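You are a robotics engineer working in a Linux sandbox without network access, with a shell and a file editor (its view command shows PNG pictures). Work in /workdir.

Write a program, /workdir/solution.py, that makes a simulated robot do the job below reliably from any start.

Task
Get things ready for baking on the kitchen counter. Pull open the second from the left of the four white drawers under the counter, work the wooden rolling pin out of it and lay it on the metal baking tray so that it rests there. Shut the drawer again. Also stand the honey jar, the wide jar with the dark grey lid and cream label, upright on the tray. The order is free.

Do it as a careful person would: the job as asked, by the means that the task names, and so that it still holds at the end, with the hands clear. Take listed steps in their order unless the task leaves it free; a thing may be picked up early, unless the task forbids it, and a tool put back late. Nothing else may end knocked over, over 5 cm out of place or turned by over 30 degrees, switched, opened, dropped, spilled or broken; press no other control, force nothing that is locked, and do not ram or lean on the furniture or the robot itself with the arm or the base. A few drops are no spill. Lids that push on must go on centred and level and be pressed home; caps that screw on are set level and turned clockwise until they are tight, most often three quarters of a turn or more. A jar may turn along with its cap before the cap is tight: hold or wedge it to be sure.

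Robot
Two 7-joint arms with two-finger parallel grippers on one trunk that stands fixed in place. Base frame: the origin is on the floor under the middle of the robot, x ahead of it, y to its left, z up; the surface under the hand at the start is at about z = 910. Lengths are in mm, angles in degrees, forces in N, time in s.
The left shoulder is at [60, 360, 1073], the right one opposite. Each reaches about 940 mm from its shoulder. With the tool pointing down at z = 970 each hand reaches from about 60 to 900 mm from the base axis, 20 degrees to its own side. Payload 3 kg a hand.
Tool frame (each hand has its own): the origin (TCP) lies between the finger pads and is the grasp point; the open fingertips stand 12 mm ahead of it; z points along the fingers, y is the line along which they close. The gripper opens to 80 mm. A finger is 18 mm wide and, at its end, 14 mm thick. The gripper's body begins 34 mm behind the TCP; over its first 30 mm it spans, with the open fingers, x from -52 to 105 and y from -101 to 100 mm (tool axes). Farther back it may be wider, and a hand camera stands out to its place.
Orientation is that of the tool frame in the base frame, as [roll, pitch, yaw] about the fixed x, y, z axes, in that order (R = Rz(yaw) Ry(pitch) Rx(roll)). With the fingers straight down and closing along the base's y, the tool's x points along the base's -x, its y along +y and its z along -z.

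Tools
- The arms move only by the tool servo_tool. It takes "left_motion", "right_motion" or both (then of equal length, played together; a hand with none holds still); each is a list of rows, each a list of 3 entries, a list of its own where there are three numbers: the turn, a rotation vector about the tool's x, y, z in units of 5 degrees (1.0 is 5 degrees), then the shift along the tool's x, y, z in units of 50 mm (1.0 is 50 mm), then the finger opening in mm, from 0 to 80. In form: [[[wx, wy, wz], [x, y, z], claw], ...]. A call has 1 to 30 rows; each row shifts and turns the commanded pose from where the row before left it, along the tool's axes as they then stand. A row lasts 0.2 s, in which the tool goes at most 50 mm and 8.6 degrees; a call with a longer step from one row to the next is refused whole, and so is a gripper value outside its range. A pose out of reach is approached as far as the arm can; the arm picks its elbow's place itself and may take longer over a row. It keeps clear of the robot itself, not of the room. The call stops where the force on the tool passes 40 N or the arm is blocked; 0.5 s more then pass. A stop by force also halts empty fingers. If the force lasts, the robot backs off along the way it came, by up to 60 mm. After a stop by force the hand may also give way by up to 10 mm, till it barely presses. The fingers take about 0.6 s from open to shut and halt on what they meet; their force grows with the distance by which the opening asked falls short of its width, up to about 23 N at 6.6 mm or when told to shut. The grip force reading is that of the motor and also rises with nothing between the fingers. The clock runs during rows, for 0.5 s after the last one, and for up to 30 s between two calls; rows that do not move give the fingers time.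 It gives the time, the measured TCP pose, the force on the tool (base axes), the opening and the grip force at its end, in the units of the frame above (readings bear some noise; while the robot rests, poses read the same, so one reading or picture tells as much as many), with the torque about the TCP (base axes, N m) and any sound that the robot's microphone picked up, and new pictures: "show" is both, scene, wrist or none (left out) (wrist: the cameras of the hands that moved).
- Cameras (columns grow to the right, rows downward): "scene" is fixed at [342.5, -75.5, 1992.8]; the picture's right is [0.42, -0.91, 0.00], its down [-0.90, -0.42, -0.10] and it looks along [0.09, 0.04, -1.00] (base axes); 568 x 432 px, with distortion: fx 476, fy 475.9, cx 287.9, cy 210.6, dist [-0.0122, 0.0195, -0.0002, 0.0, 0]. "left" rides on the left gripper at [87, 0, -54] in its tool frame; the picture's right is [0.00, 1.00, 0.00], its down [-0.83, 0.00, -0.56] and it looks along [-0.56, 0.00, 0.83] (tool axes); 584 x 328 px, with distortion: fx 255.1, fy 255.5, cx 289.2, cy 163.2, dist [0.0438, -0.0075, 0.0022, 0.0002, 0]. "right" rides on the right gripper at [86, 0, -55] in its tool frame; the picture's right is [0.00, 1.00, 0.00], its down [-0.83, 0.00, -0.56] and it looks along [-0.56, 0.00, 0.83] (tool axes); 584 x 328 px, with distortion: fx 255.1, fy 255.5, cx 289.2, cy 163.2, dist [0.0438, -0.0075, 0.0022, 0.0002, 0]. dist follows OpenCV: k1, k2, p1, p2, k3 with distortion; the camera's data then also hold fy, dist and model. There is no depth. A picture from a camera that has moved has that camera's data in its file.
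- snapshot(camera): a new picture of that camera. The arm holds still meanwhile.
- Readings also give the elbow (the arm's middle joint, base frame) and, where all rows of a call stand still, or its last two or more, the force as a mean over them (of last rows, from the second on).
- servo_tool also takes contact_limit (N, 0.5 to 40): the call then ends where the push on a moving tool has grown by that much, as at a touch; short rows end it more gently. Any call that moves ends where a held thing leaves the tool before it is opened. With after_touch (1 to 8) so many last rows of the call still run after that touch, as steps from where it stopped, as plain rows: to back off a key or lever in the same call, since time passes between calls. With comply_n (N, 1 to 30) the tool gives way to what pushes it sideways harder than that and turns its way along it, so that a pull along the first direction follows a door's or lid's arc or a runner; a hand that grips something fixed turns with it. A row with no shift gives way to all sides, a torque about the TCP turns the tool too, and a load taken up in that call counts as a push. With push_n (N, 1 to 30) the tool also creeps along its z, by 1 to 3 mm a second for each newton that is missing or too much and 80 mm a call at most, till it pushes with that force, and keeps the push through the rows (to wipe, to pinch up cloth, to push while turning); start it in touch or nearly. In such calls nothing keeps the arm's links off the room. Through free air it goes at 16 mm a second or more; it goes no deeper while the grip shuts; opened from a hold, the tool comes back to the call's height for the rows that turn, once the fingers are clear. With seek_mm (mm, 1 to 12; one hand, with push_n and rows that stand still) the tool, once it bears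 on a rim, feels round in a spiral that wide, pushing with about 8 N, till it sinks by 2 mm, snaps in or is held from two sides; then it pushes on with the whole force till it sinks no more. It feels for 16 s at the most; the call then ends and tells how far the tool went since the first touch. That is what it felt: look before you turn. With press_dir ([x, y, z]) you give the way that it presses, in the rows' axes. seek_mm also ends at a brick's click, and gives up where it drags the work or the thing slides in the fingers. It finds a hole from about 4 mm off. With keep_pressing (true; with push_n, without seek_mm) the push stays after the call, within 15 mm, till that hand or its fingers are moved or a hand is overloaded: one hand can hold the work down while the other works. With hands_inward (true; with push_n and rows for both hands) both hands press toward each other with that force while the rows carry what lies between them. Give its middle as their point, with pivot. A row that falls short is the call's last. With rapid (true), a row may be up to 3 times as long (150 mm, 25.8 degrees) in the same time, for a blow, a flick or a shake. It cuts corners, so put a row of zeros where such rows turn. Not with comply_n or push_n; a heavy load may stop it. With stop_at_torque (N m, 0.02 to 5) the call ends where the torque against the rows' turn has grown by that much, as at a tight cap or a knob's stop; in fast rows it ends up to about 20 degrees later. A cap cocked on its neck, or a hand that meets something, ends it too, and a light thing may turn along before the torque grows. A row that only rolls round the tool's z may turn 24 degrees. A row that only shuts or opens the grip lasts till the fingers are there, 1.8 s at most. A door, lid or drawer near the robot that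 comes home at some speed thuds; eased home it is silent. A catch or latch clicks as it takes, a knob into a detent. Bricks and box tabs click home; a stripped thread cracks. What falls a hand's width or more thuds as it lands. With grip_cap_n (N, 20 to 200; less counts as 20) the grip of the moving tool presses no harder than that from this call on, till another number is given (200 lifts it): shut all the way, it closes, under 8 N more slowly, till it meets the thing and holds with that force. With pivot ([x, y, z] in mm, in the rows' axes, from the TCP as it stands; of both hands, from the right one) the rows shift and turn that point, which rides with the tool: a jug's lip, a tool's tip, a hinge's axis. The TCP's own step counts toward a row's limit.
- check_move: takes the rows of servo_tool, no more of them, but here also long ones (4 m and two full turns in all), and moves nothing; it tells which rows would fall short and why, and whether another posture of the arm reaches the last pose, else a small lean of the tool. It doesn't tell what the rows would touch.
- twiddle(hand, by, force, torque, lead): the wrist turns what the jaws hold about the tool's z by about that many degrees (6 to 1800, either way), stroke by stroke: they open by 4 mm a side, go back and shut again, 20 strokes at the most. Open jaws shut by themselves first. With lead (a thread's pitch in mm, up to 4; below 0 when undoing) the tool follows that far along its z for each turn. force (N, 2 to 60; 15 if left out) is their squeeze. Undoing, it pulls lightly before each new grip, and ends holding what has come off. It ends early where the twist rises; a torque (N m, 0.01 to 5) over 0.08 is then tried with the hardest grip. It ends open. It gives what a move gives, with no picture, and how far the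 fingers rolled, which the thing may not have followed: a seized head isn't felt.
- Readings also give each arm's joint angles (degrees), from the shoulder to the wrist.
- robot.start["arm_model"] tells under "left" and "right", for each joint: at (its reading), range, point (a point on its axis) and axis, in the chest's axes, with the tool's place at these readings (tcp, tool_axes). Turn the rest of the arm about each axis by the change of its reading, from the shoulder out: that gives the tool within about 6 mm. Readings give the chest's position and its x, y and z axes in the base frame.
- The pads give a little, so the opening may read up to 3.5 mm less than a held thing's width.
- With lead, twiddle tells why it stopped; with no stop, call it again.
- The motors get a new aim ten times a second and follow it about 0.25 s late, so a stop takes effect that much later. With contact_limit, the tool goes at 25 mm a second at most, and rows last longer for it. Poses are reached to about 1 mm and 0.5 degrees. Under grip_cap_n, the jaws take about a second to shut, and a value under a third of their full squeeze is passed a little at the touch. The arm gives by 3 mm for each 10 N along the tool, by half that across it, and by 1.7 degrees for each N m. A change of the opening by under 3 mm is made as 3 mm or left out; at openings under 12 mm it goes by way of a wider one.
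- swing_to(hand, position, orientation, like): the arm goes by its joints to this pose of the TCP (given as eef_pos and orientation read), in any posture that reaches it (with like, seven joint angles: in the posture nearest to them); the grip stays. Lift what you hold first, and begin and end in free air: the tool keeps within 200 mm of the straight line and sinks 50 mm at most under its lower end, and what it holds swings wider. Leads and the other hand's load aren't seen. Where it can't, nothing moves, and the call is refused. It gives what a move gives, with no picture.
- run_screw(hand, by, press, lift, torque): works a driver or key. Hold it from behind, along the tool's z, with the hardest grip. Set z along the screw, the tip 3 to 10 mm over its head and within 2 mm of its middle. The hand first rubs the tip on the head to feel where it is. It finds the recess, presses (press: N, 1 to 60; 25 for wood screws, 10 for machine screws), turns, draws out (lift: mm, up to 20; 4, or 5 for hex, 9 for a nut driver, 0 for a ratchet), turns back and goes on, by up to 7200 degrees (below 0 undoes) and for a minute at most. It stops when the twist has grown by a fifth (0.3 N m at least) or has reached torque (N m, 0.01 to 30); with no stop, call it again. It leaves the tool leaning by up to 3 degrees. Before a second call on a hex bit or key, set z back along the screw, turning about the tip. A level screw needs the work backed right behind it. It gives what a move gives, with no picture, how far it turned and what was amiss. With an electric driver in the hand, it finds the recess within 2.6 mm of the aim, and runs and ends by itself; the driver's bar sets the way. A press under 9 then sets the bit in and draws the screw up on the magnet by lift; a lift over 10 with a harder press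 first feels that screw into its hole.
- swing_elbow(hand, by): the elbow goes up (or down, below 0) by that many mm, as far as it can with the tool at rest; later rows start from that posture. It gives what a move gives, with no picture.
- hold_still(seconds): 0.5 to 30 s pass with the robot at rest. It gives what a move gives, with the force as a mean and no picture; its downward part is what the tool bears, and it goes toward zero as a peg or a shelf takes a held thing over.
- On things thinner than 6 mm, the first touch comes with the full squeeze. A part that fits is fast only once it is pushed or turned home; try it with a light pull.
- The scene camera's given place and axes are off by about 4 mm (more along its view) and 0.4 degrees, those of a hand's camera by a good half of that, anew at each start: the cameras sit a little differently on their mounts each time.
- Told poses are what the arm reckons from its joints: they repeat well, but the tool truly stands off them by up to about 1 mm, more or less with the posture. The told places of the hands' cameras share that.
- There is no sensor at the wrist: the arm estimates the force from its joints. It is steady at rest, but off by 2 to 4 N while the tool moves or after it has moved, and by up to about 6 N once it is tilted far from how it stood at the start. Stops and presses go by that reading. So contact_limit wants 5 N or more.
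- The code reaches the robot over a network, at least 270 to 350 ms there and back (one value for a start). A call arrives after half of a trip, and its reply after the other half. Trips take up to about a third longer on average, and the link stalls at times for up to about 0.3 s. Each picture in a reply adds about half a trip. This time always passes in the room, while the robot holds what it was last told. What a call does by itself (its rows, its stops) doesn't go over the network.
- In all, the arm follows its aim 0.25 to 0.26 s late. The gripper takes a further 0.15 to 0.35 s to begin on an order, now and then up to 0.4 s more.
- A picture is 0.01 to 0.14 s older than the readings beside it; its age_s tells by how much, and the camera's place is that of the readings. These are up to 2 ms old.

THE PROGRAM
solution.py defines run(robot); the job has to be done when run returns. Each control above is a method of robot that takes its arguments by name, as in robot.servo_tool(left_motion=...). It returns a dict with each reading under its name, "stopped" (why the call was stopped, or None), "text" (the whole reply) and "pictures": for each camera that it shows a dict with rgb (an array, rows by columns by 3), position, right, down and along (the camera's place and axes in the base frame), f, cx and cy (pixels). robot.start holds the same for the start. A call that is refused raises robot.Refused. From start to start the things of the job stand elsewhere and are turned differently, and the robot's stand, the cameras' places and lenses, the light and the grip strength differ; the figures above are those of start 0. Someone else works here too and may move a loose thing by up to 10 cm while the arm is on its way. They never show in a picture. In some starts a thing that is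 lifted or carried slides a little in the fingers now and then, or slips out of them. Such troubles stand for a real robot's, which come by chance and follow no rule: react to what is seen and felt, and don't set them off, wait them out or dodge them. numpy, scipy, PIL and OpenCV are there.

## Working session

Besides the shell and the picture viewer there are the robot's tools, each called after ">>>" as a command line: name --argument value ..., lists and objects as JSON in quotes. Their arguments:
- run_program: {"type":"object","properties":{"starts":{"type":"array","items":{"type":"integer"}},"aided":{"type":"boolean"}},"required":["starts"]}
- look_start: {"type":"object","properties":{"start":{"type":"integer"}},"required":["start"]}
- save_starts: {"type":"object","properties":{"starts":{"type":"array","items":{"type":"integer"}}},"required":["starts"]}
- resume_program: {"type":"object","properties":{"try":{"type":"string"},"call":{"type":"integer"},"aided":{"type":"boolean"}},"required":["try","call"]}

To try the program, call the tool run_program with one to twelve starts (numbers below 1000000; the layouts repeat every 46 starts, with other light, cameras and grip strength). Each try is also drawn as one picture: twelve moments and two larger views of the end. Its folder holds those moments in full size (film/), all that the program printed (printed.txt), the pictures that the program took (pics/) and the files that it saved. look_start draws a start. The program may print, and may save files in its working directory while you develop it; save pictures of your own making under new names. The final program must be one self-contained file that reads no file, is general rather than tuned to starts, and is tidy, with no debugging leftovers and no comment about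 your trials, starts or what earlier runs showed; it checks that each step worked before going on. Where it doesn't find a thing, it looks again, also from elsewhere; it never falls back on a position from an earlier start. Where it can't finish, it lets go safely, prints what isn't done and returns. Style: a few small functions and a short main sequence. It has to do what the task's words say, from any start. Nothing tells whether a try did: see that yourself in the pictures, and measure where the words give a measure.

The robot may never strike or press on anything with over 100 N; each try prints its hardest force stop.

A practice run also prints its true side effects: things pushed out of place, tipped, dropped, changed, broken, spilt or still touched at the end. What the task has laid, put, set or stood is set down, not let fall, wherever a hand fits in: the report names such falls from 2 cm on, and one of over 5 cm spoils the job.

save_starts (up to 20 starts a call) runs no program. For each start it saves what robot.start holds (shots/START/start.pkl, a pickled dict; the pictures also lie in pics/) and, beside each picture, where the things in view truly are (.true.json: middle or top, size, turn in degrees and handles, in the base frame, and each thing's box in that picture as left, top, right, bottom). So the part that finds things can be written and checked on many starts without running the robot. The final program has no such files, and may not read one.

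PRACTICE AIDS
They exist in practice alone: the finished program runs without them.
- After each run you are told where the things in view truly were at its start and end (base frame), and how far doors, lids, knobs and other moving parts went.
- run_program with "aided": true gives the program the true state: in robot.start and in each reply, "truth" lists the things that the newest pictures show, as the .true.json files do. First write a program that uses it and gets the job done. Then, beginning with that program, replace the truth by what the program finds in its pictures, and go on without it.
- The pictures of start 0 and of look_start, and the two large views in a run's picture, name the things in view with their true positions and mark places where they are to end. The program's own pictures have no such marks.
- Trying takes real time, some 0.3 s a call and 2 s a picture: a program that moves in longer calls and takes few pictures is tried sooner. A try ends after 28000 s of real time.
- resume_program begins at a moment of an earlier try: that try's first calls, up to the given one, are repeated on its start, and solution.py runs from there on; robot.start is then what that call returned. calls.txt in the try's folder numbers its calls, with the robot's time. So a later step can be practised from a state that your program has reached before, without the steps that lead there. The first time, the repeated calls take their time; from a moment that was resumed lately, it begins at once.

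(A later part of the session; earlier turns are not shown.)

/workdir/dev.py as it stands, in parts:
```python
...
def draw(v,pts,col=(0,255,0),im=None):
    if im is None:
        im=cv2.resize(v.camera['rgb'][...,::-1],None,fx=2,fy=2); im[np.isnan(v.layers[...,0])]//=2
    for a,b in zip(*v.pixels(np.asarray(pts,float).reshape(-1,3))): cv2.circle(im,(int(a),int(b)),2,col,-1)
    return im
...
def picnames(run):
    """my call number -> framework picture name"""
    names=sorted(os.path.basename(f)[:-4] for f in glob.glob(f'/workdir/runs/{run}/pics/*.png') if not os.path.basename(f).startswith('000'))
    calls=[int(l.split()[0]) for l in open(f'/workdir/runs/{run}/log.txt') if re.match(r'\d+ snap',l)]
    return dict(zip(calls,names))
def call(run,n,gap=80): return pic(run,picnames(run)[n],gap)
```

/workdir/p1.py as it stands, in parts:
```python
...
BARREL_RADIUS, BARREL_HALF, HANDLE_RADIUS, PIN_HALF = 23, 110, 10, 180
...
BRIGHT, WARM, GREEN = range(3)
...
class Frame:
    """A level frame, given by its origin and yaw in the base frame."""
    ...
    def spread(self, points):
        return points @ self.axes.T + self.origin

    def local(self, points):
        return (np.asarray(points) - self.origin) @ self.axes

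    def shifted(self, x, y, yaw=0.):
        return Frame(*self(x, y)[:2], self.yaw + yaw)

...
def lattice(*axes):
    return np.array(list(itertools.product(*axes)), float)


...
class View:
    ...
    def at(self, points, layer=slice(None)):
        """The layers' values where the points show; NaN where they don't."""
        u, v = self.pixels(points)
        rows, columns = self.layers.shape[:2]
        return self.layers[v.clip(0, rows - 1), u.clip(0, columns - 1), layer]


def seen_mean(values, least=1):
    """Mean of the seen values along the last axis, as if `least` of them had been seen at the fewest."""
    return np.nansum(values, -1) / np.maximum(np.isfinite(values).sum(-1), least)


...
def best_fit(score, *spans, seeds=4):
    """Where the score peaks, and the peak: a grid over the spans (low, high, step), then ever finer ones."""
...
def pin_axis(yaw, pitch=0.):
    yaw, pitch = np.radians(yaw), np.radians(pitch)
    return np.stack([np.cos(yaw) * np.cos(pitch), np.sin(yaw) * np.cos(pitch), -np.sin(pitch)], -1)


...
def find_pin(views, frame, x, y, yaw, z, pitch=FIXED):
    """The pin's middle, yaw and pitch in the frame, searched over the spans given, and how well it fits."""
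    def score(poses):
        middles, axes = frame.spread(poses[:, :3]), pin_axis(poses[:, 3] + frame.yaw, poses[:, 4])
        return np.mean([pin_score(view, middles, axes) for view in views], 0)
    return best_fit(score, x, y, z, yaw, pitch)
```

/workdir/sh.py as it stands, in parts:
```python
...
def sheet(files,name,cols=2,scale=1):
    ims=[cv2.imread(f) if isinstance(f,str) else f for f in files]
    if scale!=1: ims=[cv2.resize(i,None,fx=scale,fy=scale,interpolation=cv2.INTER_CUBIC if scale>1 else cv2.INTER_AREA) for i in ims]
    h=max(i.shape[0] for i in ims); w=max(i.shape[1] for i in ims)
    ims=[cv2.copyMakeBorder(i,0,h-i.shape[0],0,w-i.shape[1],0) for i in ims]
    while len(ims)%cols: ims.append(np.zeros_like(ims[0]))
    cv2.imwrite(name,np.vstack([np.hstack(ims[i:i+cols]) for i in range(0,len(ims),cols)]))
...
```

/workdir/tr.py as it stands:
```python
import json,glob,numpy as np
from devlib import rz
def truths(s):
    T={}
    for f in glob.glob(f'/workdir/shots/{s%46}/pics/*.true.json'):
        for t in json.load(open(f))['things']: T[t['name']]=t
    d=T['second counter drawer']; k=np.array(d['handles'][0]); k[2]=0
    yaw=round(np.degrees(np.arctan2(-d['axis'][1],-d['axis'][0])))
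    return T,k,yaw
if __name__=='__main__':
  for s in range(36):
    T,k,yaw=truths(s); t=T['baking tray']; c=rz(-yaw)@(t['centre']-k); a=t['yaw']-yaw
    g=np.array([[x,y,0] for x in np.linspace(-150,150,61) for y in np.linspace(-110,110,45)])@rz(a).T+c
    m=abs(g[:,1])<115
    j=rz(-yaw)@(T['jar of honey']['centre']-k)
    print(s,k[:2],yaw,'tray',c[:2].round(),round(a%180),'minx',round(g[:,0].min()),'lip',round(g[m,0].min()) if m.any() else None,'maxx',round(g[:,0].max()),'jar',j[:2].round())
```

>>> run_program --starts '[4,6,14,16,19,20,21,22,24,27,28,31]' --aided true

```text
start 4: the program ran to its end; ended at 200 s after 93 calls; force stops 0; side effects: rolling pin was dropped, not set down; rolling pin was let fall 11 cm into its place; picture: runs/021_start4/film.png
truly, at the start (base frame, mm): second counter drawer middle [721.0, 113.0, 731.0], slid to 0.0 (shut 0.0, open 370.0); baking tray middle [652.0, -116.0, 922.0], turned -58.0 degrees; jar of honey middle [892.0, -237.0, 962.0], turned 87.0 degrees; rice cooker lever middle [733.0, -512.0, 974.0], slid to -0.0 (shut 0.0, open 16.0); rice cooker lid middle [890.0, -490.0, 1135.0], turned -90.0 degrees; rice cooker pot middle [890.0, -490.0, 1033.0], turned -90.0 degrees; rice cooker middle [884.0, -491.0, 1005.0], turned -82.0 degrees
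truly, at the end (base frame, mm): second counter drawer middle [369.0, 112.0, 731.0], slid to 351.6 (shut 0.0, open 370.0); rolling pin middle [332.0, 114.0, 781.0], turned -86.0 degrees; baking tray middle [652.0, -116.0, 922.0], turned -58.0 degrees; jar of honey middle [745.0, -168.0, 966.0], turned 131.0 degrees
truly, parts that move: second counter drawer slides from 0 (shut) to 370 (open) mm: 0 at the start, 0 to 352.1 on the way, 351.6 at the end; rice cooker lever slides from 0 (shut) to 16 (open) mm: -0 at the start, -0 to -0 on the way, -0 at the end; third counter drawer slides from 0 (shut) to 370 (open) mm: 0 at the start, 0 to 0 on the way, 0 at the end; fourth counter drawer slides from 0 (shut) to 370 (open) mm: 0 at the start, 0 to 0 on the way, 0 at the end; first counter drawer slides from 0 (shut) to 370 (open) mm: 0 at the start, 0 to 0 on the way, 0 at the end; second counter door turns from 0 (shut) to 100 (open) degrees: 0 at the start, 0 to 0 on the way, 0 at the end
drop 4 0.38

start 6: the program ran to its end; ended at 220 s after 101 calls; force stops 0; side effects: rolling pin was let fall 3 cm into its place; picture: runs/021_start6/film.png
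truly, at the start (base frame, mm): second counter drawer middle [771.0, 162.0, 731.0], slid to 0.0 (shut 0.0, open 370.0); baking tray middle [740.0, 80.0, 922.0], turned 118.0 degrees; jar of honey middle [933.0, -201.0, 962.0], turned 151.0 degrees; rice cooker lever middle [783.0, -462.0, 974.0], slid to -0.0 (shut 0.0, open 16.0)
truly, at the end (base frame, mm): second counter drawer middle [413.0, 162.0, 731.0], slid to 357.6 (shut 0.0, open 370.0); rolling pin middle [452.0, 203.0, 724.0], turned -91.0 degrees; baking tray middle [740.0, 80.0, 922.0], turned 118.0 degrees; jar of honey middle [833.0, 28.0, 966.0], turned -145.0 degrees
truly, parts that move: second counter drawer slides from 0 (shut) to 370 (open) mm: 0 at the start, 0 to 357.6 on the way, 357.6 at the end; rice cooker lever slides from 0 (shut) to 16 (open) mm: -0 at the start, -0 to -0 on the way, -0 at the end; third counter drawer slides from 0 (shut) to 370 (open) mm: 0 at the start, 0 to 0 on the way, 0 at the end; fourth counter drawer slides from 0 (shut) to 370 (open) mm: 0 at the start, 0 to 0 on the way, 0 at the end; first counter drawer slides from 0 (shut) to 370 (open) mm: 0 at the start, 0 to 0 on the way, 0 at the end; second counter door turns from 0 (shut) to 100 (open) degrees: 0 at the start, 0 to 0 on the way, 0 at the end
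drop 6 0.31

start 14: the program ran to its end; ended at 223 s after 103 calls; force stops 0; side effects: rolling pin was dropped, not set down; picture: runs/021_start14/film.png
truly, at the start (base frame, mm): second counter drawer middle [771.0, 162.0, 731.0], slid to 0.0 (shut 0.0, open 370.0); baking tray middle [703.0, 16.0, 922.0], turned -127.0 degrees; jar of honey middle [947.0, -124.0, 962.0], turned 147.0 degrees; rice cooker lever middle [783.0, -462.0, 974.0], slid to -0.0 (shut 0.0, open 16.0)
truly, at the end (base frame, mm): second counter drawer middle [419.0, 162.0, 731.0], slid to 351.8 (shut 0.0, open 370.0); rolling pin middle [480.0, 137.0, 773.0], turned 178.0 degrees; baking tray middle [703.0, 16.0, 922.0], turned -127.0 degrees; jar of honey middle [803.0, 58.0, 966.0], turned 162.0 degrees
truly, parts that move: second counter drawer slides from 0 (shut) to 370 (open) mm: 0 at the start, 0 to 351.8 on the way, 351.8 at the end; rice cooker lever slides from 0 (shut) to 16 (open) mm: -0 at the start, -0 to -0 on the way, -0 at the end; third counter drawer slides from 0 (shut) to 370 (open) mm: 0 at the start, 0 to 0 on the way, 0 at the end; first counter drawer slides from 0 (shut) to 370 (open) mm: 0 at the start, 0 to 0 on the way, 0 at the end; second counter door turns from 0 (shut) to 100 (open) degrees: 0 at the start, 0 to 0 on the way, 0 at the end
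drop 6 0.24

start 16: the program ran to its end; ended at 208 s after 94 calls; force stops 0; side effects: rolling pin was dropped, not set down; rolling pin was let fall 11 cm into its place; picture: runs/021_start16/film.png
truly, at the start (base frame, mm): second counter drawer middle [721.0, 163.0, 731.0], slid to 0.0 (shut 0.0, open 370.0); baking tray middle [682.0, -10.0, 922.0], turned -13.0 degrees; jar of honey middle [908.0, -173.0, 962.0], turned -2.0 degrees; rice cooker lever middle [733.0, -462.0, 974.0], slid to -0.0 (shut 0.0, open 16.0); rice cooker lid middle [890.0, -440.0, 1135.0], turned -90.0 degrees; rice cooker pot middle [890.0, -440.0, 1033.0], turned -90.0 degrees; rice cooker middle [884.0, -441.0, 1005.0], turned -82.0 degrees; cumin jar middle [930.0, -30.0, 955.0], turned -75.0 degrees; bottle of soy sauce middle [1010.0, -160.0, 1027.0], turned -75.0 degrees
truly, at the end (base frame, mm): second counter drawer middle [364.0, 162.0, 731.0], slid to 356.5 (shut 0.0, open 370.0); rolling pin middle [331.0, 164.0, 780.0], turned -92.0 degrees; baking tray middle [682.0, -10.0, 922.0], turned -14.0 degrees; jar of honey middle [759.0, -82.0, 966.0], turned 31.0 degrees
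truly, parts that move: second counter drawer slides from 0 (shut) to 370 (open) mm: 0 at the start, 0 to 357.3 on the way, 356.5 at the end; rice cooker lever slides from 0 (shut) to 16 (open) mm: -0 at the start, -0 to -0 on the way, -0 at the end; third counter drawer slides from 0 (shut) to 370 (open) mm: 0 at the start, 0 to 0 on the way, 0 at the end; fourth counter drawer slides from 0 (shut) to 370 (open) mm: 0 at the start, 0 to 0 on the way, 0 at the end; first counter drawer slides from 0 (shut) to 370 (open) mm: 0 at the start, 0 to 0 on the way, 0 at the end; second counter door turns from 0 (shut) to 100 (open) degrees: 0 at the start, 0 to 0 on the way, 0 at the end
drop 4 0.39

start 19: the program ran to its end; ended at 211 s after 95 calls; force stops 0; side effects: rolling pin was dropped, not set down; picture: runs/021_start19/film.png
truly, at the start (base frame, mm): second counter drawer middle [721.0, 162.0, 731.0], slid to 0.0 (shut 0.0, open 370.0); baking tray middle [638.0, -66.0, 922.0], turned -81.0 degrees; jar of honey middle [879.0, -182.0, 962.0], turned 17.0 degrees
truly, at the end (base frame, mm): second counter drawer middle [363.0, 162.0, 731.0], slid to 357.8 (shut 0.0, open 370.0); rolling pin middle [274.0, 133.0, 776.0], turned -4.0 degrees; baking tray middle [638.0, -66.0, 922.0], turned -81.0 degrees; jar of honey middle [705.0, -148.0, 966.0], turned 63.0 degrees
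truly, parts that move: second counter drawer slides from 0 (shut) to 370 (open) mm: 0 at the start, 0 to 357.8 on the way, 357.8 at the end; rice cooker lever slides from 0 (shut) to 16 (open) mm: -0 at the start, -0 to -0 on the way, -0 at the end; third counter drawer slides from 0 (shut) to 370 (open) mm: 0 at the start, 0 to 0 on the way, 0 at the end; first counter drawer slides from 0 (shut) to 370 (open) mm: 0 at the start, 0 to 0 on the way, 0 at the end; second counter door turns from 0 (shut) to 100 (open) degrees: 0 at the start, 0 to 0 on the way, 0 at the end
drop 6 0.43

start 20: the program ran to its end; ended at 196 s after 85 calls; force stops 0; side effects: rolling pin was dropped, not set down; picture: runs/021_start20/film.png
truly, at the start (base frame, mm): second counter drawer middle [721.0, 162.0, 731.0], slid to 0.0 (shut 0.0, open 370.0); baking tray middle [732.0, 22.0, 922.0], turned -89.0 degrees; jar of honey middle [895.0, -202.0, 962.0], turned 22.0 degrees; rice cooker lever middle [733.0, -462.0, 974.0], slid to -0.0 (shut 0.0, open 16.0); rice cooker lid middle [890.0, -440.0, 1135.0], turned -90.0 degrees; rice cooker pot middle [890.0, -440.0, 1033.0], turned -90.0 degrees; rice cooker middle [884.0, -441.0, 1005.0], turned -82.0 degrees
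truly, at the end (base frame, mm): second counter drawer middle [359.0, 162.0, 731.0], slid to 361.8 (shut 0.0, open 370.0); rolling pin middle [245.0, 157.0, 804.0], turned -4.0 degrees; baking tray middle [732.0, 22.0, 922.0], turned -89.0 degrees; jar of honey middle [787.0, -69.0, 966.0], turned 85.0 degrees
truly, parts that move: second counter drawer slides from 0 (shut) to 370 (open) mm: 0 at the start, 0 to 361.8 on the way, 361.8 at the end; rice cooker lever slides from 0 (shut) to 16 (open) mm: -0 at the start, -0 to -0 on the way, -0 at the end; third counter drawer slides from 0 (shut) to 370 (open) mm: 0 at the start, 0 to 0 on the way, 0 at the end; first counter drawer slides from 0 (shut) to 370 (open) mm: 0 at the start, 0 to 0 on the way, 0 at the end; second counter door turns from 0 (shut) to 100 (open) degrees: 0 at the start, 0 to 0 on the way, 0 at the end
drop 6 0.28

start 21: the program ran to its end; ended at 185 s after 83 calls; force stops 0; side effects: rolling pin was dropped, not set down; rolling pin was let fall 19 cm into its place; picture: runs/021_start21/film.png
truly, at the start (base frame, mm): second counter drawer middle [771.0, 112.0, 731.0], slid to 0.0 (shut 0.0, open 370.0); baking tray middle [740.0, -91.0, 922.0], turned 5.0 degrees; jar of honey middle [968.0, -196.0, 962.0], turned -170.0 degrees
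truly, at the end (base frame, mm): second counter drawer middle [417.0, 112.0, 731.0], slid to 353.6 (shut 0.0, open 370.0); rolling pin middle [391.0, 117.0, 779.0], turned 86.0 degrees; baking tray middle [740.0, -91.0, 922.0], turned 5.0 degrees; jar of honey middle [832.0, -138.0, 966.0], turned -164.0 degrees
truly, parts that move: second counter drawer slides from 0 (shut) to 370 (open) mm: 0 at the start, 0 to 354.2 on the way, 353.6 at the end; rice cooker lever slides from 0 (shut) to 16 (open) mm: -0 at the start, -0 to -0 on the way, -0 at the end; third counter drawer slides from 0 (shut) to 370 (open) mm: 0 at the start, 0 to 0 on the way, 0 at the end; first counter drawer slides from 0 (shut) to 370 (open) mm: 0 at the start, 0 to 0 on the way, 0 at the end; second counter door turns from 0 (shut) to 100 (open) degrees: 0 at the start, 0 to 0 on the way, 0 at the end
drop 4 0.85

start 22: the program ran to its end; ended at 226 s after 109 calls; force stops 0; side effects: rolling pin was dropped, not set down; rolling pin was let fall 9 cm into its place; picture: runs/021_start22/film.png
truly, at the start (base frame, mm): second counter drawer middle [721.0, 112.0, 731.0], slid to 0.0 (shut 0.0, open 370.0); baking tray middle [660.0, -117.0, 922.0], turned 130.0 degrees; jar of honey middle [930.0, -160.0, 962.0], turned -75.0 degrees
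truly, at the end (base frame, mm): second counter drawer middle [369.0, 112.0, 731.0], slid to 352.4 (shut 0.0, open 370.0); rolling pin middle [333.0, 112.0, 781.0], turned 101.0 degrees; baking tray middle [660.0, -117.0, 922.0], turned 130.0 degrees; jar of honey middle [759.0, -149.0, 966.0], turned -72.0 degrees
truly, parts that move: second counter drawer slides from 0 (shut) to 370 (open) mm: 0 at the start, 0 to 352.9 on the way, 352.4 at the end; rice cooker lever slides from 0 (shut) to 16 (open) mm: -0 at the start, -0 to -0 on the way, -0 at the end; third counter drawer slides from 0 (shut) to 370 (open) mm: 0 at the start, 0 to 0 on the way, 0 at the end; first counter drawer slides from 0 (shut) to 370 (open) mm: 0 at the start, 0 to 0 on the way, 0 at the end; second counter door turns from 0 (shut) to 100 (open) degrees: 0 at the start, 0 to 0 on the way, 0 at the end
stand_jar: the jar was moved
drop 4 0.26

start 24: the program crashed; ended at 156 s after 72 calls; force stops 0; side effects: none; picture: runs/021_start24/film.png
truly, at the start (base frame, mm): second counter drawer middle [721.0, 163.0, 731.0], slid to 0.0 (shut 0.0, open 370.0); baking tray middle [660.0, 73.0, 922.0], turned -101.0 degrees; jar of honey middle [907.0, -133.0, 962.0], turned -61.0 degrees
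truly, at the end (base frame, mm): second counter drawer middle [362.0, 162.0, 731.0], slid to 358.7 (shut 0.0, open 370.0); rolling pin middle [395.0, 81.0, 724.0], turned 100.0 degrees; baking tray middle [660.0, 73.0, 922.0], turned -101.0 degrees; jar of honey middle [695.0, -26.0, 966.0], turned -49.0 degrees; second counter door middle [549.0, 163.0, 355.0], turned to 0.0 degrees (shut 0.0, open 100.0)
truly, parts that move: second counter drawer slides from 0 (shut) to 370 (open) mm: 0 at the start, 0 to 358.8 on the way, 358.7 at the end; rice cooker lever slides from 0 (shut) to 16 (open) mm: -0 at the start, -0 to -0 on the way, -0 at the end; third counter drawer slides from 0 (shut) to 370 (open) mm: 0 at the start, 0 to 0 on the way, 0 at the end; first counter drawer slides from 0 (shut) to 370 (open) mm: 0 at the start, 0 to 0 on the way, 0 at the end; second counter door turns from 0 (shut) to 100 (open) degrees: 0 at the start, 0 to 0 on the way, 0 at the end

Traceback (most recent call last):
  File "solution.py", line 946, in run
    with contextlib.redirect_stdout(buf): _run(_Log(robot))
                                          ~~~~^^^^^^^^^^^^^
  File "solution.py", line 889, in run
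    along = take_pin(kitchen, arm)
  File "solution.py", line 782, in take_pin
    check_grip(arm, 2 * BARREL_RADIUS, 'pin')
    ~~~~~~~~~~^^^^^^^^^^^^^^^^^^^^^^^^^^^^^^^
  File "solution.py", line 523, in check_grip
    raise Trouble(f'the {name} is not in the hand')
<run_path>.Trouble: the pin is not in the hand

start 27: the program ran to its end; ended at 197 s after 91 calls; force stops 0; side effects: rolling pin was dropped, not set down; rolling pin was let fall 10 cm into its place; picture: runs/021_start27/film.png
truly, at the start (base frame, mm): second counter drawer middle [771.0, 112.0, 731.0], slid to 0.0 (shut 0.0, open 370.0); baking tray middle [698.0, -69.0, 922.0], turned 172.0 degrees; jar of honey middle [922.0, -165.0, 962.0], turned 104.0 degrees
truly, at the end (base frame, mm): second counter drawer middle [415.0, 112.0, 731.0], slid to 356.5 (shut 0.0, open 370.0); rolling pin middle [372.0, 111.0, 782.0], turned 128.0 degrees; baking tray middle [698.0, -69.0, 922.0], turned 172.0 degrees; jar of honey middle [784.0, -133.0, 966.0], turned 110.0 degrees
truly, parts that move: second counter drawer slides from 0 (shut) to 370 (open) mm: 0 at the start, 0 to 356.5 on the way, 356.5 at the end; rice cooker lever slides from 0 (shut) to 16 (open) mm: -0 at the start, -0 to -0 on the way, -0 at the end; third counter drawer slides from 0 (shut) to 370 (open) mm: 0 at the start, 0 to 0 on the way, 0 at the end; first counter drawer slides from 0 (shut) to 370 (open) mm: 0 at the start, 0 to 0 on the way, 0 at the end; second counter door turns from 0 (shut) to 100 (open) degrees: 0 at the start, 0 to 0 on the way, 0 at the end
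drop 4 0.32

start 28: the program ran to its end; ended at 252 s after 113 calls; force stops 0; side effects: rolling pin was dropped, not set down; picture: runs/021_start28/film.png
truly, at the start (base frame, mm): second counter drawer middle [721.0, 212.0, 731.0], slid to 0.0 (shut 0.0, open 370.0); baking tray middle [690.0, 106.0, 922.0], turned 113.0 degrees; jar of honey middle [900.0, -156.0, 962.0], turned -119.0 degrees; rice cooker lid middle [890.0, -390.0, 1135.0], turned -90.0 degrees; rice cooker lever middle [733.0, -412.0, 974.0], slid to -0.0 (shut 0.0, open 16.0); rice cooker pot middle [890.0, -390.0, 1033.0], turned -90.0 degrees; cumin jar middle [930.0, 20.0, 955.0], turned -75.0 degrees; bottle of soy sauce middle [1010.0, -110.0, 1027.0], turned -75.0 degrees; rice cooker middle [884.0, -391.0, 1005.0], turned -82.0 degrees; jar of instant coffee middle [1010.0, 0.0, 972.0], turned -75.0 degrees; bottle of vanilla essence middle [950.0, 100.0, 965.0], turned -75.0 degrees
truly, at the end (base frame, mm): second counter drawer middle [361.0, 212.0, 731.0], slid to 360.4 (shut 0.0, open 370.0); rolling pin middle [361.0, 251.0, 757.0], turned -3.0 degrees; baking tray middle [690.0, 106.0, 922.0], turned 113.0 degrees; jar of honey middle [773.0, 41.0, 966.0], turned -108.0 degrees
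truly, parts that move: second counter drawer slides from 0 (shut) to 370 (open) mm: 0 at the start, 0 to 360.4 on the way, 360.4 at the end; rice cooker lever slides from 0 (shut) to 16 (open) mm: -0 at the start, -0 to -0 on the way, -0 at the end; third counter drawer slides from 0 (shut) to 370 (open) mm: 0 at the start, 0 to 0 on the way, 0 at the end; first counter drawer slides from 0 (shut) to 370 (open) mm: 0 at the start, 0 to 0 on the way, 0 at the end; second counter door turns from 0 (shut) to 100 (open) degrees: 0 at the start, 0 to 0 on the way, 0 at the end
stand_jar: the jar is not where it was
drop 5 0.24

start 31: the program ran to its end; ended at 208 s after 94 calls; force stops 0; side effects: rolling pin was dropped, not set down; picture: runs/021_start31/film.png
truly, at the start (base frame, mm): second counter drawer middle [771.0, 112.0, 731.0], slid to 0.0 (shut 0.0, open 370.0); baking tray middle [763.0, 24.0, 922.0], turned -171.0 degrees; jar of honey middle [964.0, -242.0, 962.0], turned 87.0 degrees; rice cooker lever middle [783.0, -512.0, 974.0], slid to -0.0 (shut 0.0, open 16.0); cumin jar middle [980.0, -80.0, 955.0], turned -75.0 degrees
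truly, at the end (base frame, mm): second counter drawer middle [402.0, 112.0, 731.0], slid to 369.2 (shut 0.0, open 370.0); rolling pin middle [464.0, 22.0, 724.0], turned 95.0 degrees; baking tray middle [763.0, 24.0, 922.0], turned -171.0 degrees; jar of honey middle [867.0, -14.0, 966.0], turned 147.0 degrees
truly, parts that move: second counter drawer slides from 0 (shut) to 370 (open) mm: 0 at the start, 0 to 370 on the way, 369.2 at the end; rice cooker lever slides from 0 (shut) to 16 (open) mm: -0 at the start, -0 to -0 on the way, -0 at the end; third counter drawer slides from 0 (shut) to 370 (open) mm: 0 at the start, 0 to 0 on the way, 0 at the end; fourth counter drawer slides from 0 (shut) to 370 (open) mm: 0 at the start, 0 to 0 on the way, 0 at the end; first counter drawer slides from 0 (shut) to 370 (open) mm: 0 at the start, 0 to 0 on the way, 0 at the end; second counter door turns from 0 (shut) to 100 (open) degrees: 0 at the start, 0 to 0 on the way, 0 at the end
drop 5 0.66
```

```bash
cd /workdir; cat sh.py; cat > t17.py <<'E'
import sys
from dev import *
from sh import sheet
fs=[]
for s in sys.argv[2:]:
    run=f'{sys.argv[1]}_start{s}'; names=picnames(run); ks=sorted(names)
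    fs.append(f'/workdir/runs/{run}/pics/{names[ks[-3]]}.png')
    print(s,[l for l in open(f'runs/{run}/log.txt') if 'rolling pin' in l][-1].split("('rolling pin'")[1][:70])
sheet(fs,'/workdir/v/t.png',3,.85)
E
python t17.py 021 4 6 14 16 19 20 21 22 27 28 31; python lg.py 021_start24 55 80
```

```text
import sys,cv2,numpy as np
def sheet(files,name,cols=2,scale=1):
    ims=[cv2.imread(f) if isinstance(f,str) else f for f in files]
    if scale!=1: ims=[cv2.resize(i,None,fx=scale,fy=scale,interpolation=cv2.INTER_CUBIC if scale>1 else cv2.INTER_AREA) for i in ims]
    h=max(i.shape[0] for i in ims); w=max(i.shape[1] for i in ims)
    ims=[cv2.copyMakeBorder(i,0,h-i.shape[0],0,w-i.shape[1],0) for i in ims]
    while len(ims)%cols: ims.append(np.zeros_like(ims[0]))
    cv2.imwrite(name,np.vstack([np.hstack(ims[i:i+cols]) for i in range(0,len(ims),cols)]))
if __name__=='__main__':
    sheet(sys.argv[3:],'/workdir/v/t.png',int(sys.argv[1]),float(sys.argv[2]))
4 , [332.0, 114.0, 781.0], -86.0, [685.0, 877.0], None) ('baking tray', 
6 , [452.0, 203.0, 724.0], -91.0, [692.0, 756.0], None) ('baking tray', 
14 , [480.0, 137.0, 773.0], 178.0, [681.0, 864.0], None) ('baking tray', 
16 , [331.0, 164.0, 780.0], -92.0, [685.0, 876.0], None) ('baking tray', 
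19 , [274.0, 133.0, 776.0], -4.0, [680.0, 872.0], None) ('baking tray', [
20 , [245.0, 157.0, 804.0], -4.0, [778.0, 830.0], None) ('baking tray', [
21 , [391.0, 117.0, 779.0], 86.0, [685.0, 872.0], None) ('baking tray', [
22 , [333.0, 112.0, 781.0], 101.0, [681.0, 881.0], None) ('baking tray', 
27 , [372.0, 111.0, 782.0], 128.0, [681.0, 884.0], None) ('baking tray', 
28 , [361.0, 251.0, 757.0], -3.0, [686.0, 829.0], None) ('baking tray', [
31 , [464.0, 22.0, 724.0], 95.0, [695.0, 753.0], None) ('baking tray', [7
56 R see_pin_in_drawer 127 [330 160 999] [-180 -10 -180] F [-1 -1 1] gap 66
57 snap R see_pin_in_drawer (drawer [362 162 731] 358) (pin [464 153 724] 64 [699 749]) (tray [660 73 922] -101 0) (jar [695 -26 966] -49 0)
58 R see_pin_in_drawer 129 [327 160 890] [180 0 -180] F [-1 -1 0] gap 66
59 snap R see_pin_in_drawer
  # pin 307.4 -7.44 724.0 -25.86 0.0 0.83
60 R take_pin 132 [432 168 758] [176 8 154] F [-2 -1 0] gap 66
61 R take_pin 136 [430 170 726] [176 8 154] F [-1 -1 0] gap 66
62 R [g take_pin] 138 [430 170 727] [176 8 154] F [-2 -1 0] gap 45
63 R take_pin 141 [357 160 727] [180 8 -180] F [0 0 -1] gap 45
64 R [g take_pin] 143 [357 161 728] [180 8 -180] F [0 0 0] gap 60
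65 R take_pin 145 [356 160 764] [-180 8 -180] F [-2 0 0] gap 60
66 R see_pin_in_drawer 147 [329 160 1000] [180 -10 -180] F [-1 -1 1] gap 66
67 snap R see_pin_in_drawer (drawer [362 162 731] 359) (pin [395 161 724] 90 [697 750])
68 R see_pin_in_drawer 148 [328 160 890] [-180 0 -180] F [-1 -1 0] gap 66
69 snap R see_pin_in_drawer
  # pin 237.5 1.5 724.0 0.0 0.0 0.85
70 R take_pin 152 [397 163 760] [180 8 -180] F [-2 -2 6] gap 66
71 R take_pin 154 [396 162 725] [179 8 -180] F [-1 0 0] gap 66
72 R [g take_pin] 156 [396 162 725] [179 8 -180] F [-1 0 0] gap 0
```

View /workdir/v/t.png

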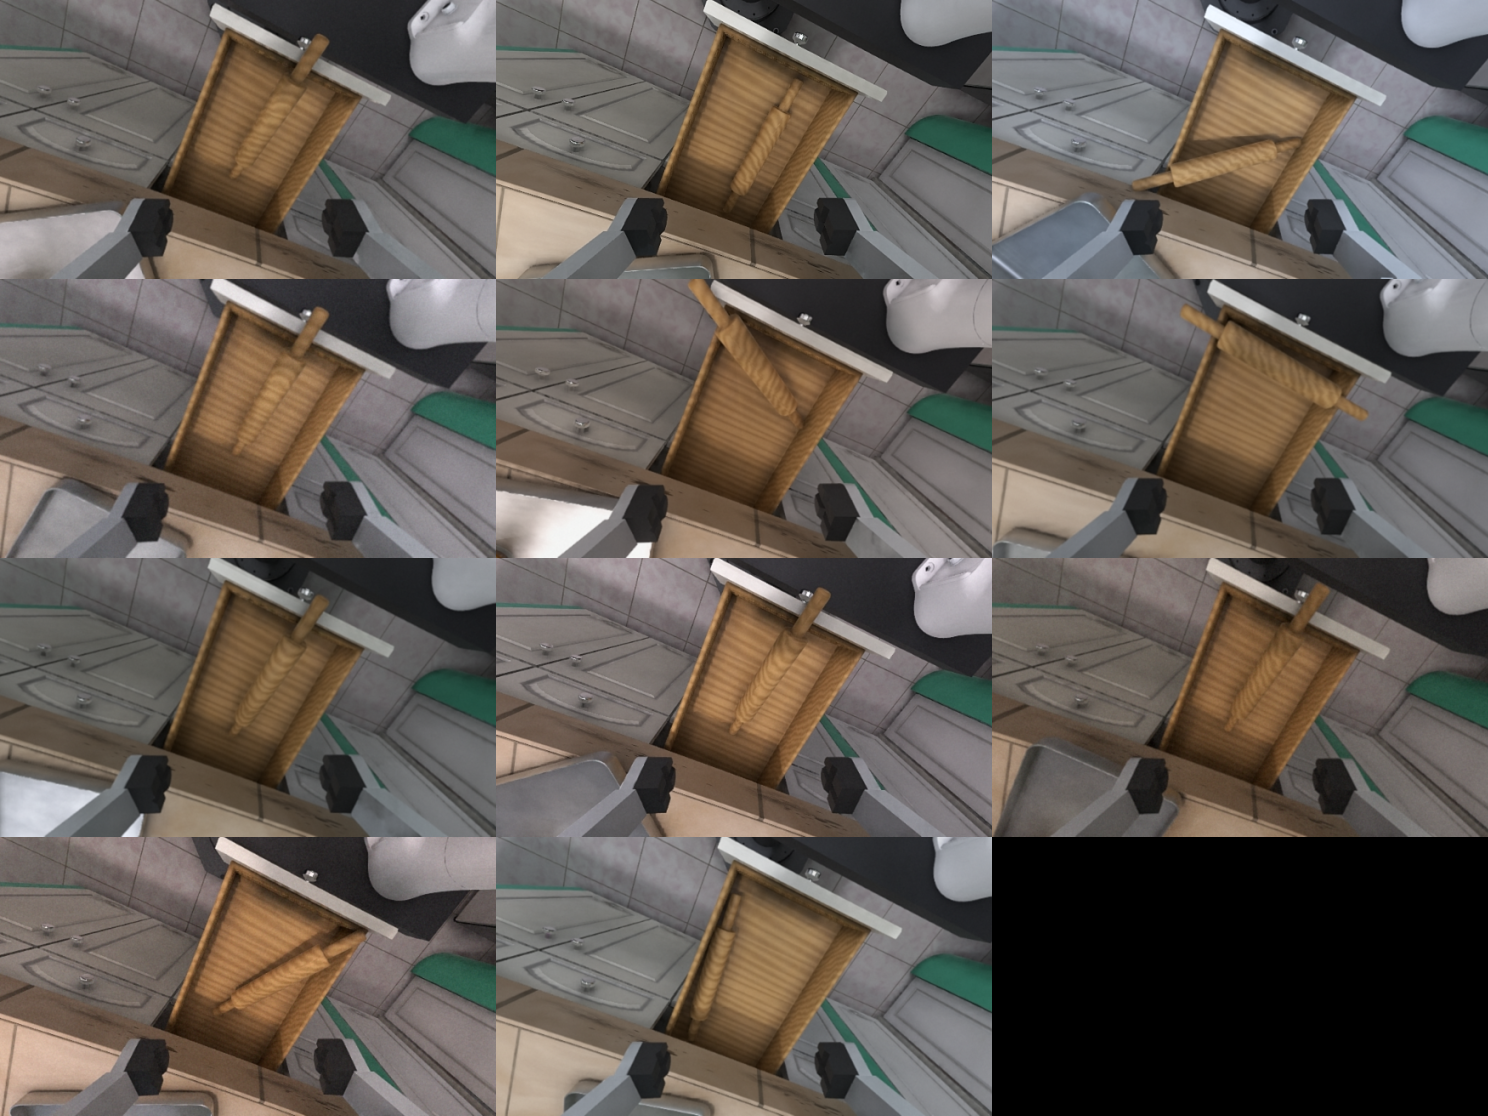

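```bash
cd /workdir; cat > t18.py <<'E'
import sys, time, ast
from dev import *
from sh import sheet
from multiprocessing import Pool
def state(run, n):
    for l in open(f'runs/{run}/state.txt'):
        k, d, claws = ast.literal_eval(l)
        if k == n: return d
def truth_pin(run):
    l=[l for l in open(f'runs/{run}/log.txt') if 'rolling pin' in l][-1].split("('rolling pin'")[1]
    return np.array(ast.literal_eval(l[2:l.index(']')+1]))
def wide_score(view, middles, axes, margin):
    across = np.cross(view.eye - middles, axes)
    across /= np.linalg.norm(across, axis=1, keepdims=True)
    facing = np.cross(axes, across)
    def step(inside, outside):
        a, b = [view.at(middles[:, None] + places @ np.stack([axes, across, facing], 1)) for places in (inside, outside)]
        return np.tanh((a - b)[..., BRIGHT] / .3 + np.maximum((a - b)[..., WARM], 0) / .3)
    stations = np.r_[np.arange(-102, 103, 12), np.arange(120, 175, 10), -np.arange(120, 175, 10)]
    radii = np.where(abs(stations) < BARREL_HALF, BARREL_RADIUS, HANDLE_RADIUS)
    left, right = [step(np.c_[stations, side * radii * .6, radii * .8], np.c_[stations, side * (radii + margin), 0 * radii]) for side in (1, -1)]
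    shoulders = lattice([-1, 1], [-17, -14, 14, 17], [1])
    ends = step(shoulders * [BARREL_HALF - 5, 1, 16], shoulders * [BARREL_HALF + 4, 1, 16])
    return seen_mean(left + right + np.minimum(left, right), 20) / 3 + seen_mean(ends, 4) / 5
def one(s):
    cv2.setNumThreads(1)
    run=f'021_start{s}'; ks=sorted(picnames(run))[-3:]
    st=state(run,ks[0]); D=Frame(*st['cabinet']).shifted(-st['opening'],0)
    views=[call(run,k,70) for k in ks]
    T=D.local(truth_pin(run))
    t=time.time()
    # around the truth
    near,v0=find_pin(views,D,(T[0],T[0]+1,4),(T[1],T[1]+1,4),(-90,87,3),(T[2],T[2]+1,4),(-36,36,4))
    t=time.time()
    def score(poses, margin, vs):
        middles, axes = D.spread(poses[:, :3]), pin_axis(poses[:, 3] + D.yaw, poses[:, 4])
        return np.mean([wide_score(view, middles, axes, margin) for view in vs], 0)
    pin,v=best_fit(lambda p: score(p,float(sys.argv[1]),views[:2]),(70,310,16),(-96,96,12),(725,845,30),(-90,81,9),(-30,30,15),seeds=10)
    print(s,'true',T,'near',near,round(v0,2),'| found',pin,round(v,2),round(time.time()-t),flush=True)
    ax=pin_axis(pin[3]+D.yaw,pin[4]); return draw(views[0],[D(*pin[:3])+a*ax for a in np.arange(-180,181,20)])
if __name__=='__main__':
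    with Pool(4) as p: ims=p.map(one,[4,6,14,16,19,20,21,22,27,28,31])
    sheet(ims,'v/t.png',3,.42)
E
nproc; OMP_NUM_THREADS=1 python t18.py 6
```

```text
2
16 true [170.6   1.1 780. ] near [163.1  -0.5 781.    1.1  22.5] 0.54 | found [164.1   0.  781.4   1.2  22.5] 0.58 15
6 true [241.1  36.7 724. ] near [238.1  35.7 719.5  -0.8   0. ] 0.85 | found [239.9  36.  717.5  -1.1   0. ] 0.85 15
14 true [262.8 -24.3 773. ] near [261.8 -28.3 774.  -58.9 -21.5] 0.88 | found [266.  -28.6 766.4 -57.4 -16.9] 0.87 16
4 true [167.7  -0.6 781. ] near [166.3  -1.1 778.5   0.4  23. ] 0.59 | found [166.   -1.4 777.5   0.   22.5] 0.63 16
21 true [178.2   1.6 779. ] near [173.2  -0.9 774.   -0.4  21. ] 0.57 | found [172.1   0.  773.9   0.   20.7] 0.64 13
19 true [114.2 -27.6 776. ] near [116.6 -29.6 779.5  61.9  21. ] 0.72 | found [118.  -30.  773.6  61.9  20.6] 0.88 13
20 true [ 86.4  -4.1 804. ] near [ 88.   -2.1 799.   86.2  -2. ] 0.66 | found [ 86.   -3.  803.6 -94.5  -1.8] 0.96 13
22 true [167.8  -1.6 781. ] near [165.8  -0.1 775.5   0.   22.5] 0.53 | found [166.    0.  777.5   0.   22.5] 0.57 13
31 true [255.3 -85.  724. ] near [255.3 -84.5 727.5   5.2   0. ] 1.03 | found [258.  -85.4 725.    4.5   0. ] 0.95 9
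28 true [199.3  43.2 757. ] near [197.8  37.3 760.5 -28.1  16. ] 0.75 | found [198.   39.  758.6 -28.2  14.8] 0.77 9
27 true [160.5  -1.3 782. ] near [159.5   0.7 778.   -0.8  24. ] 0.51 | found [157.8   1.4 781.4  -1.1  24.4] 0.57 10
```

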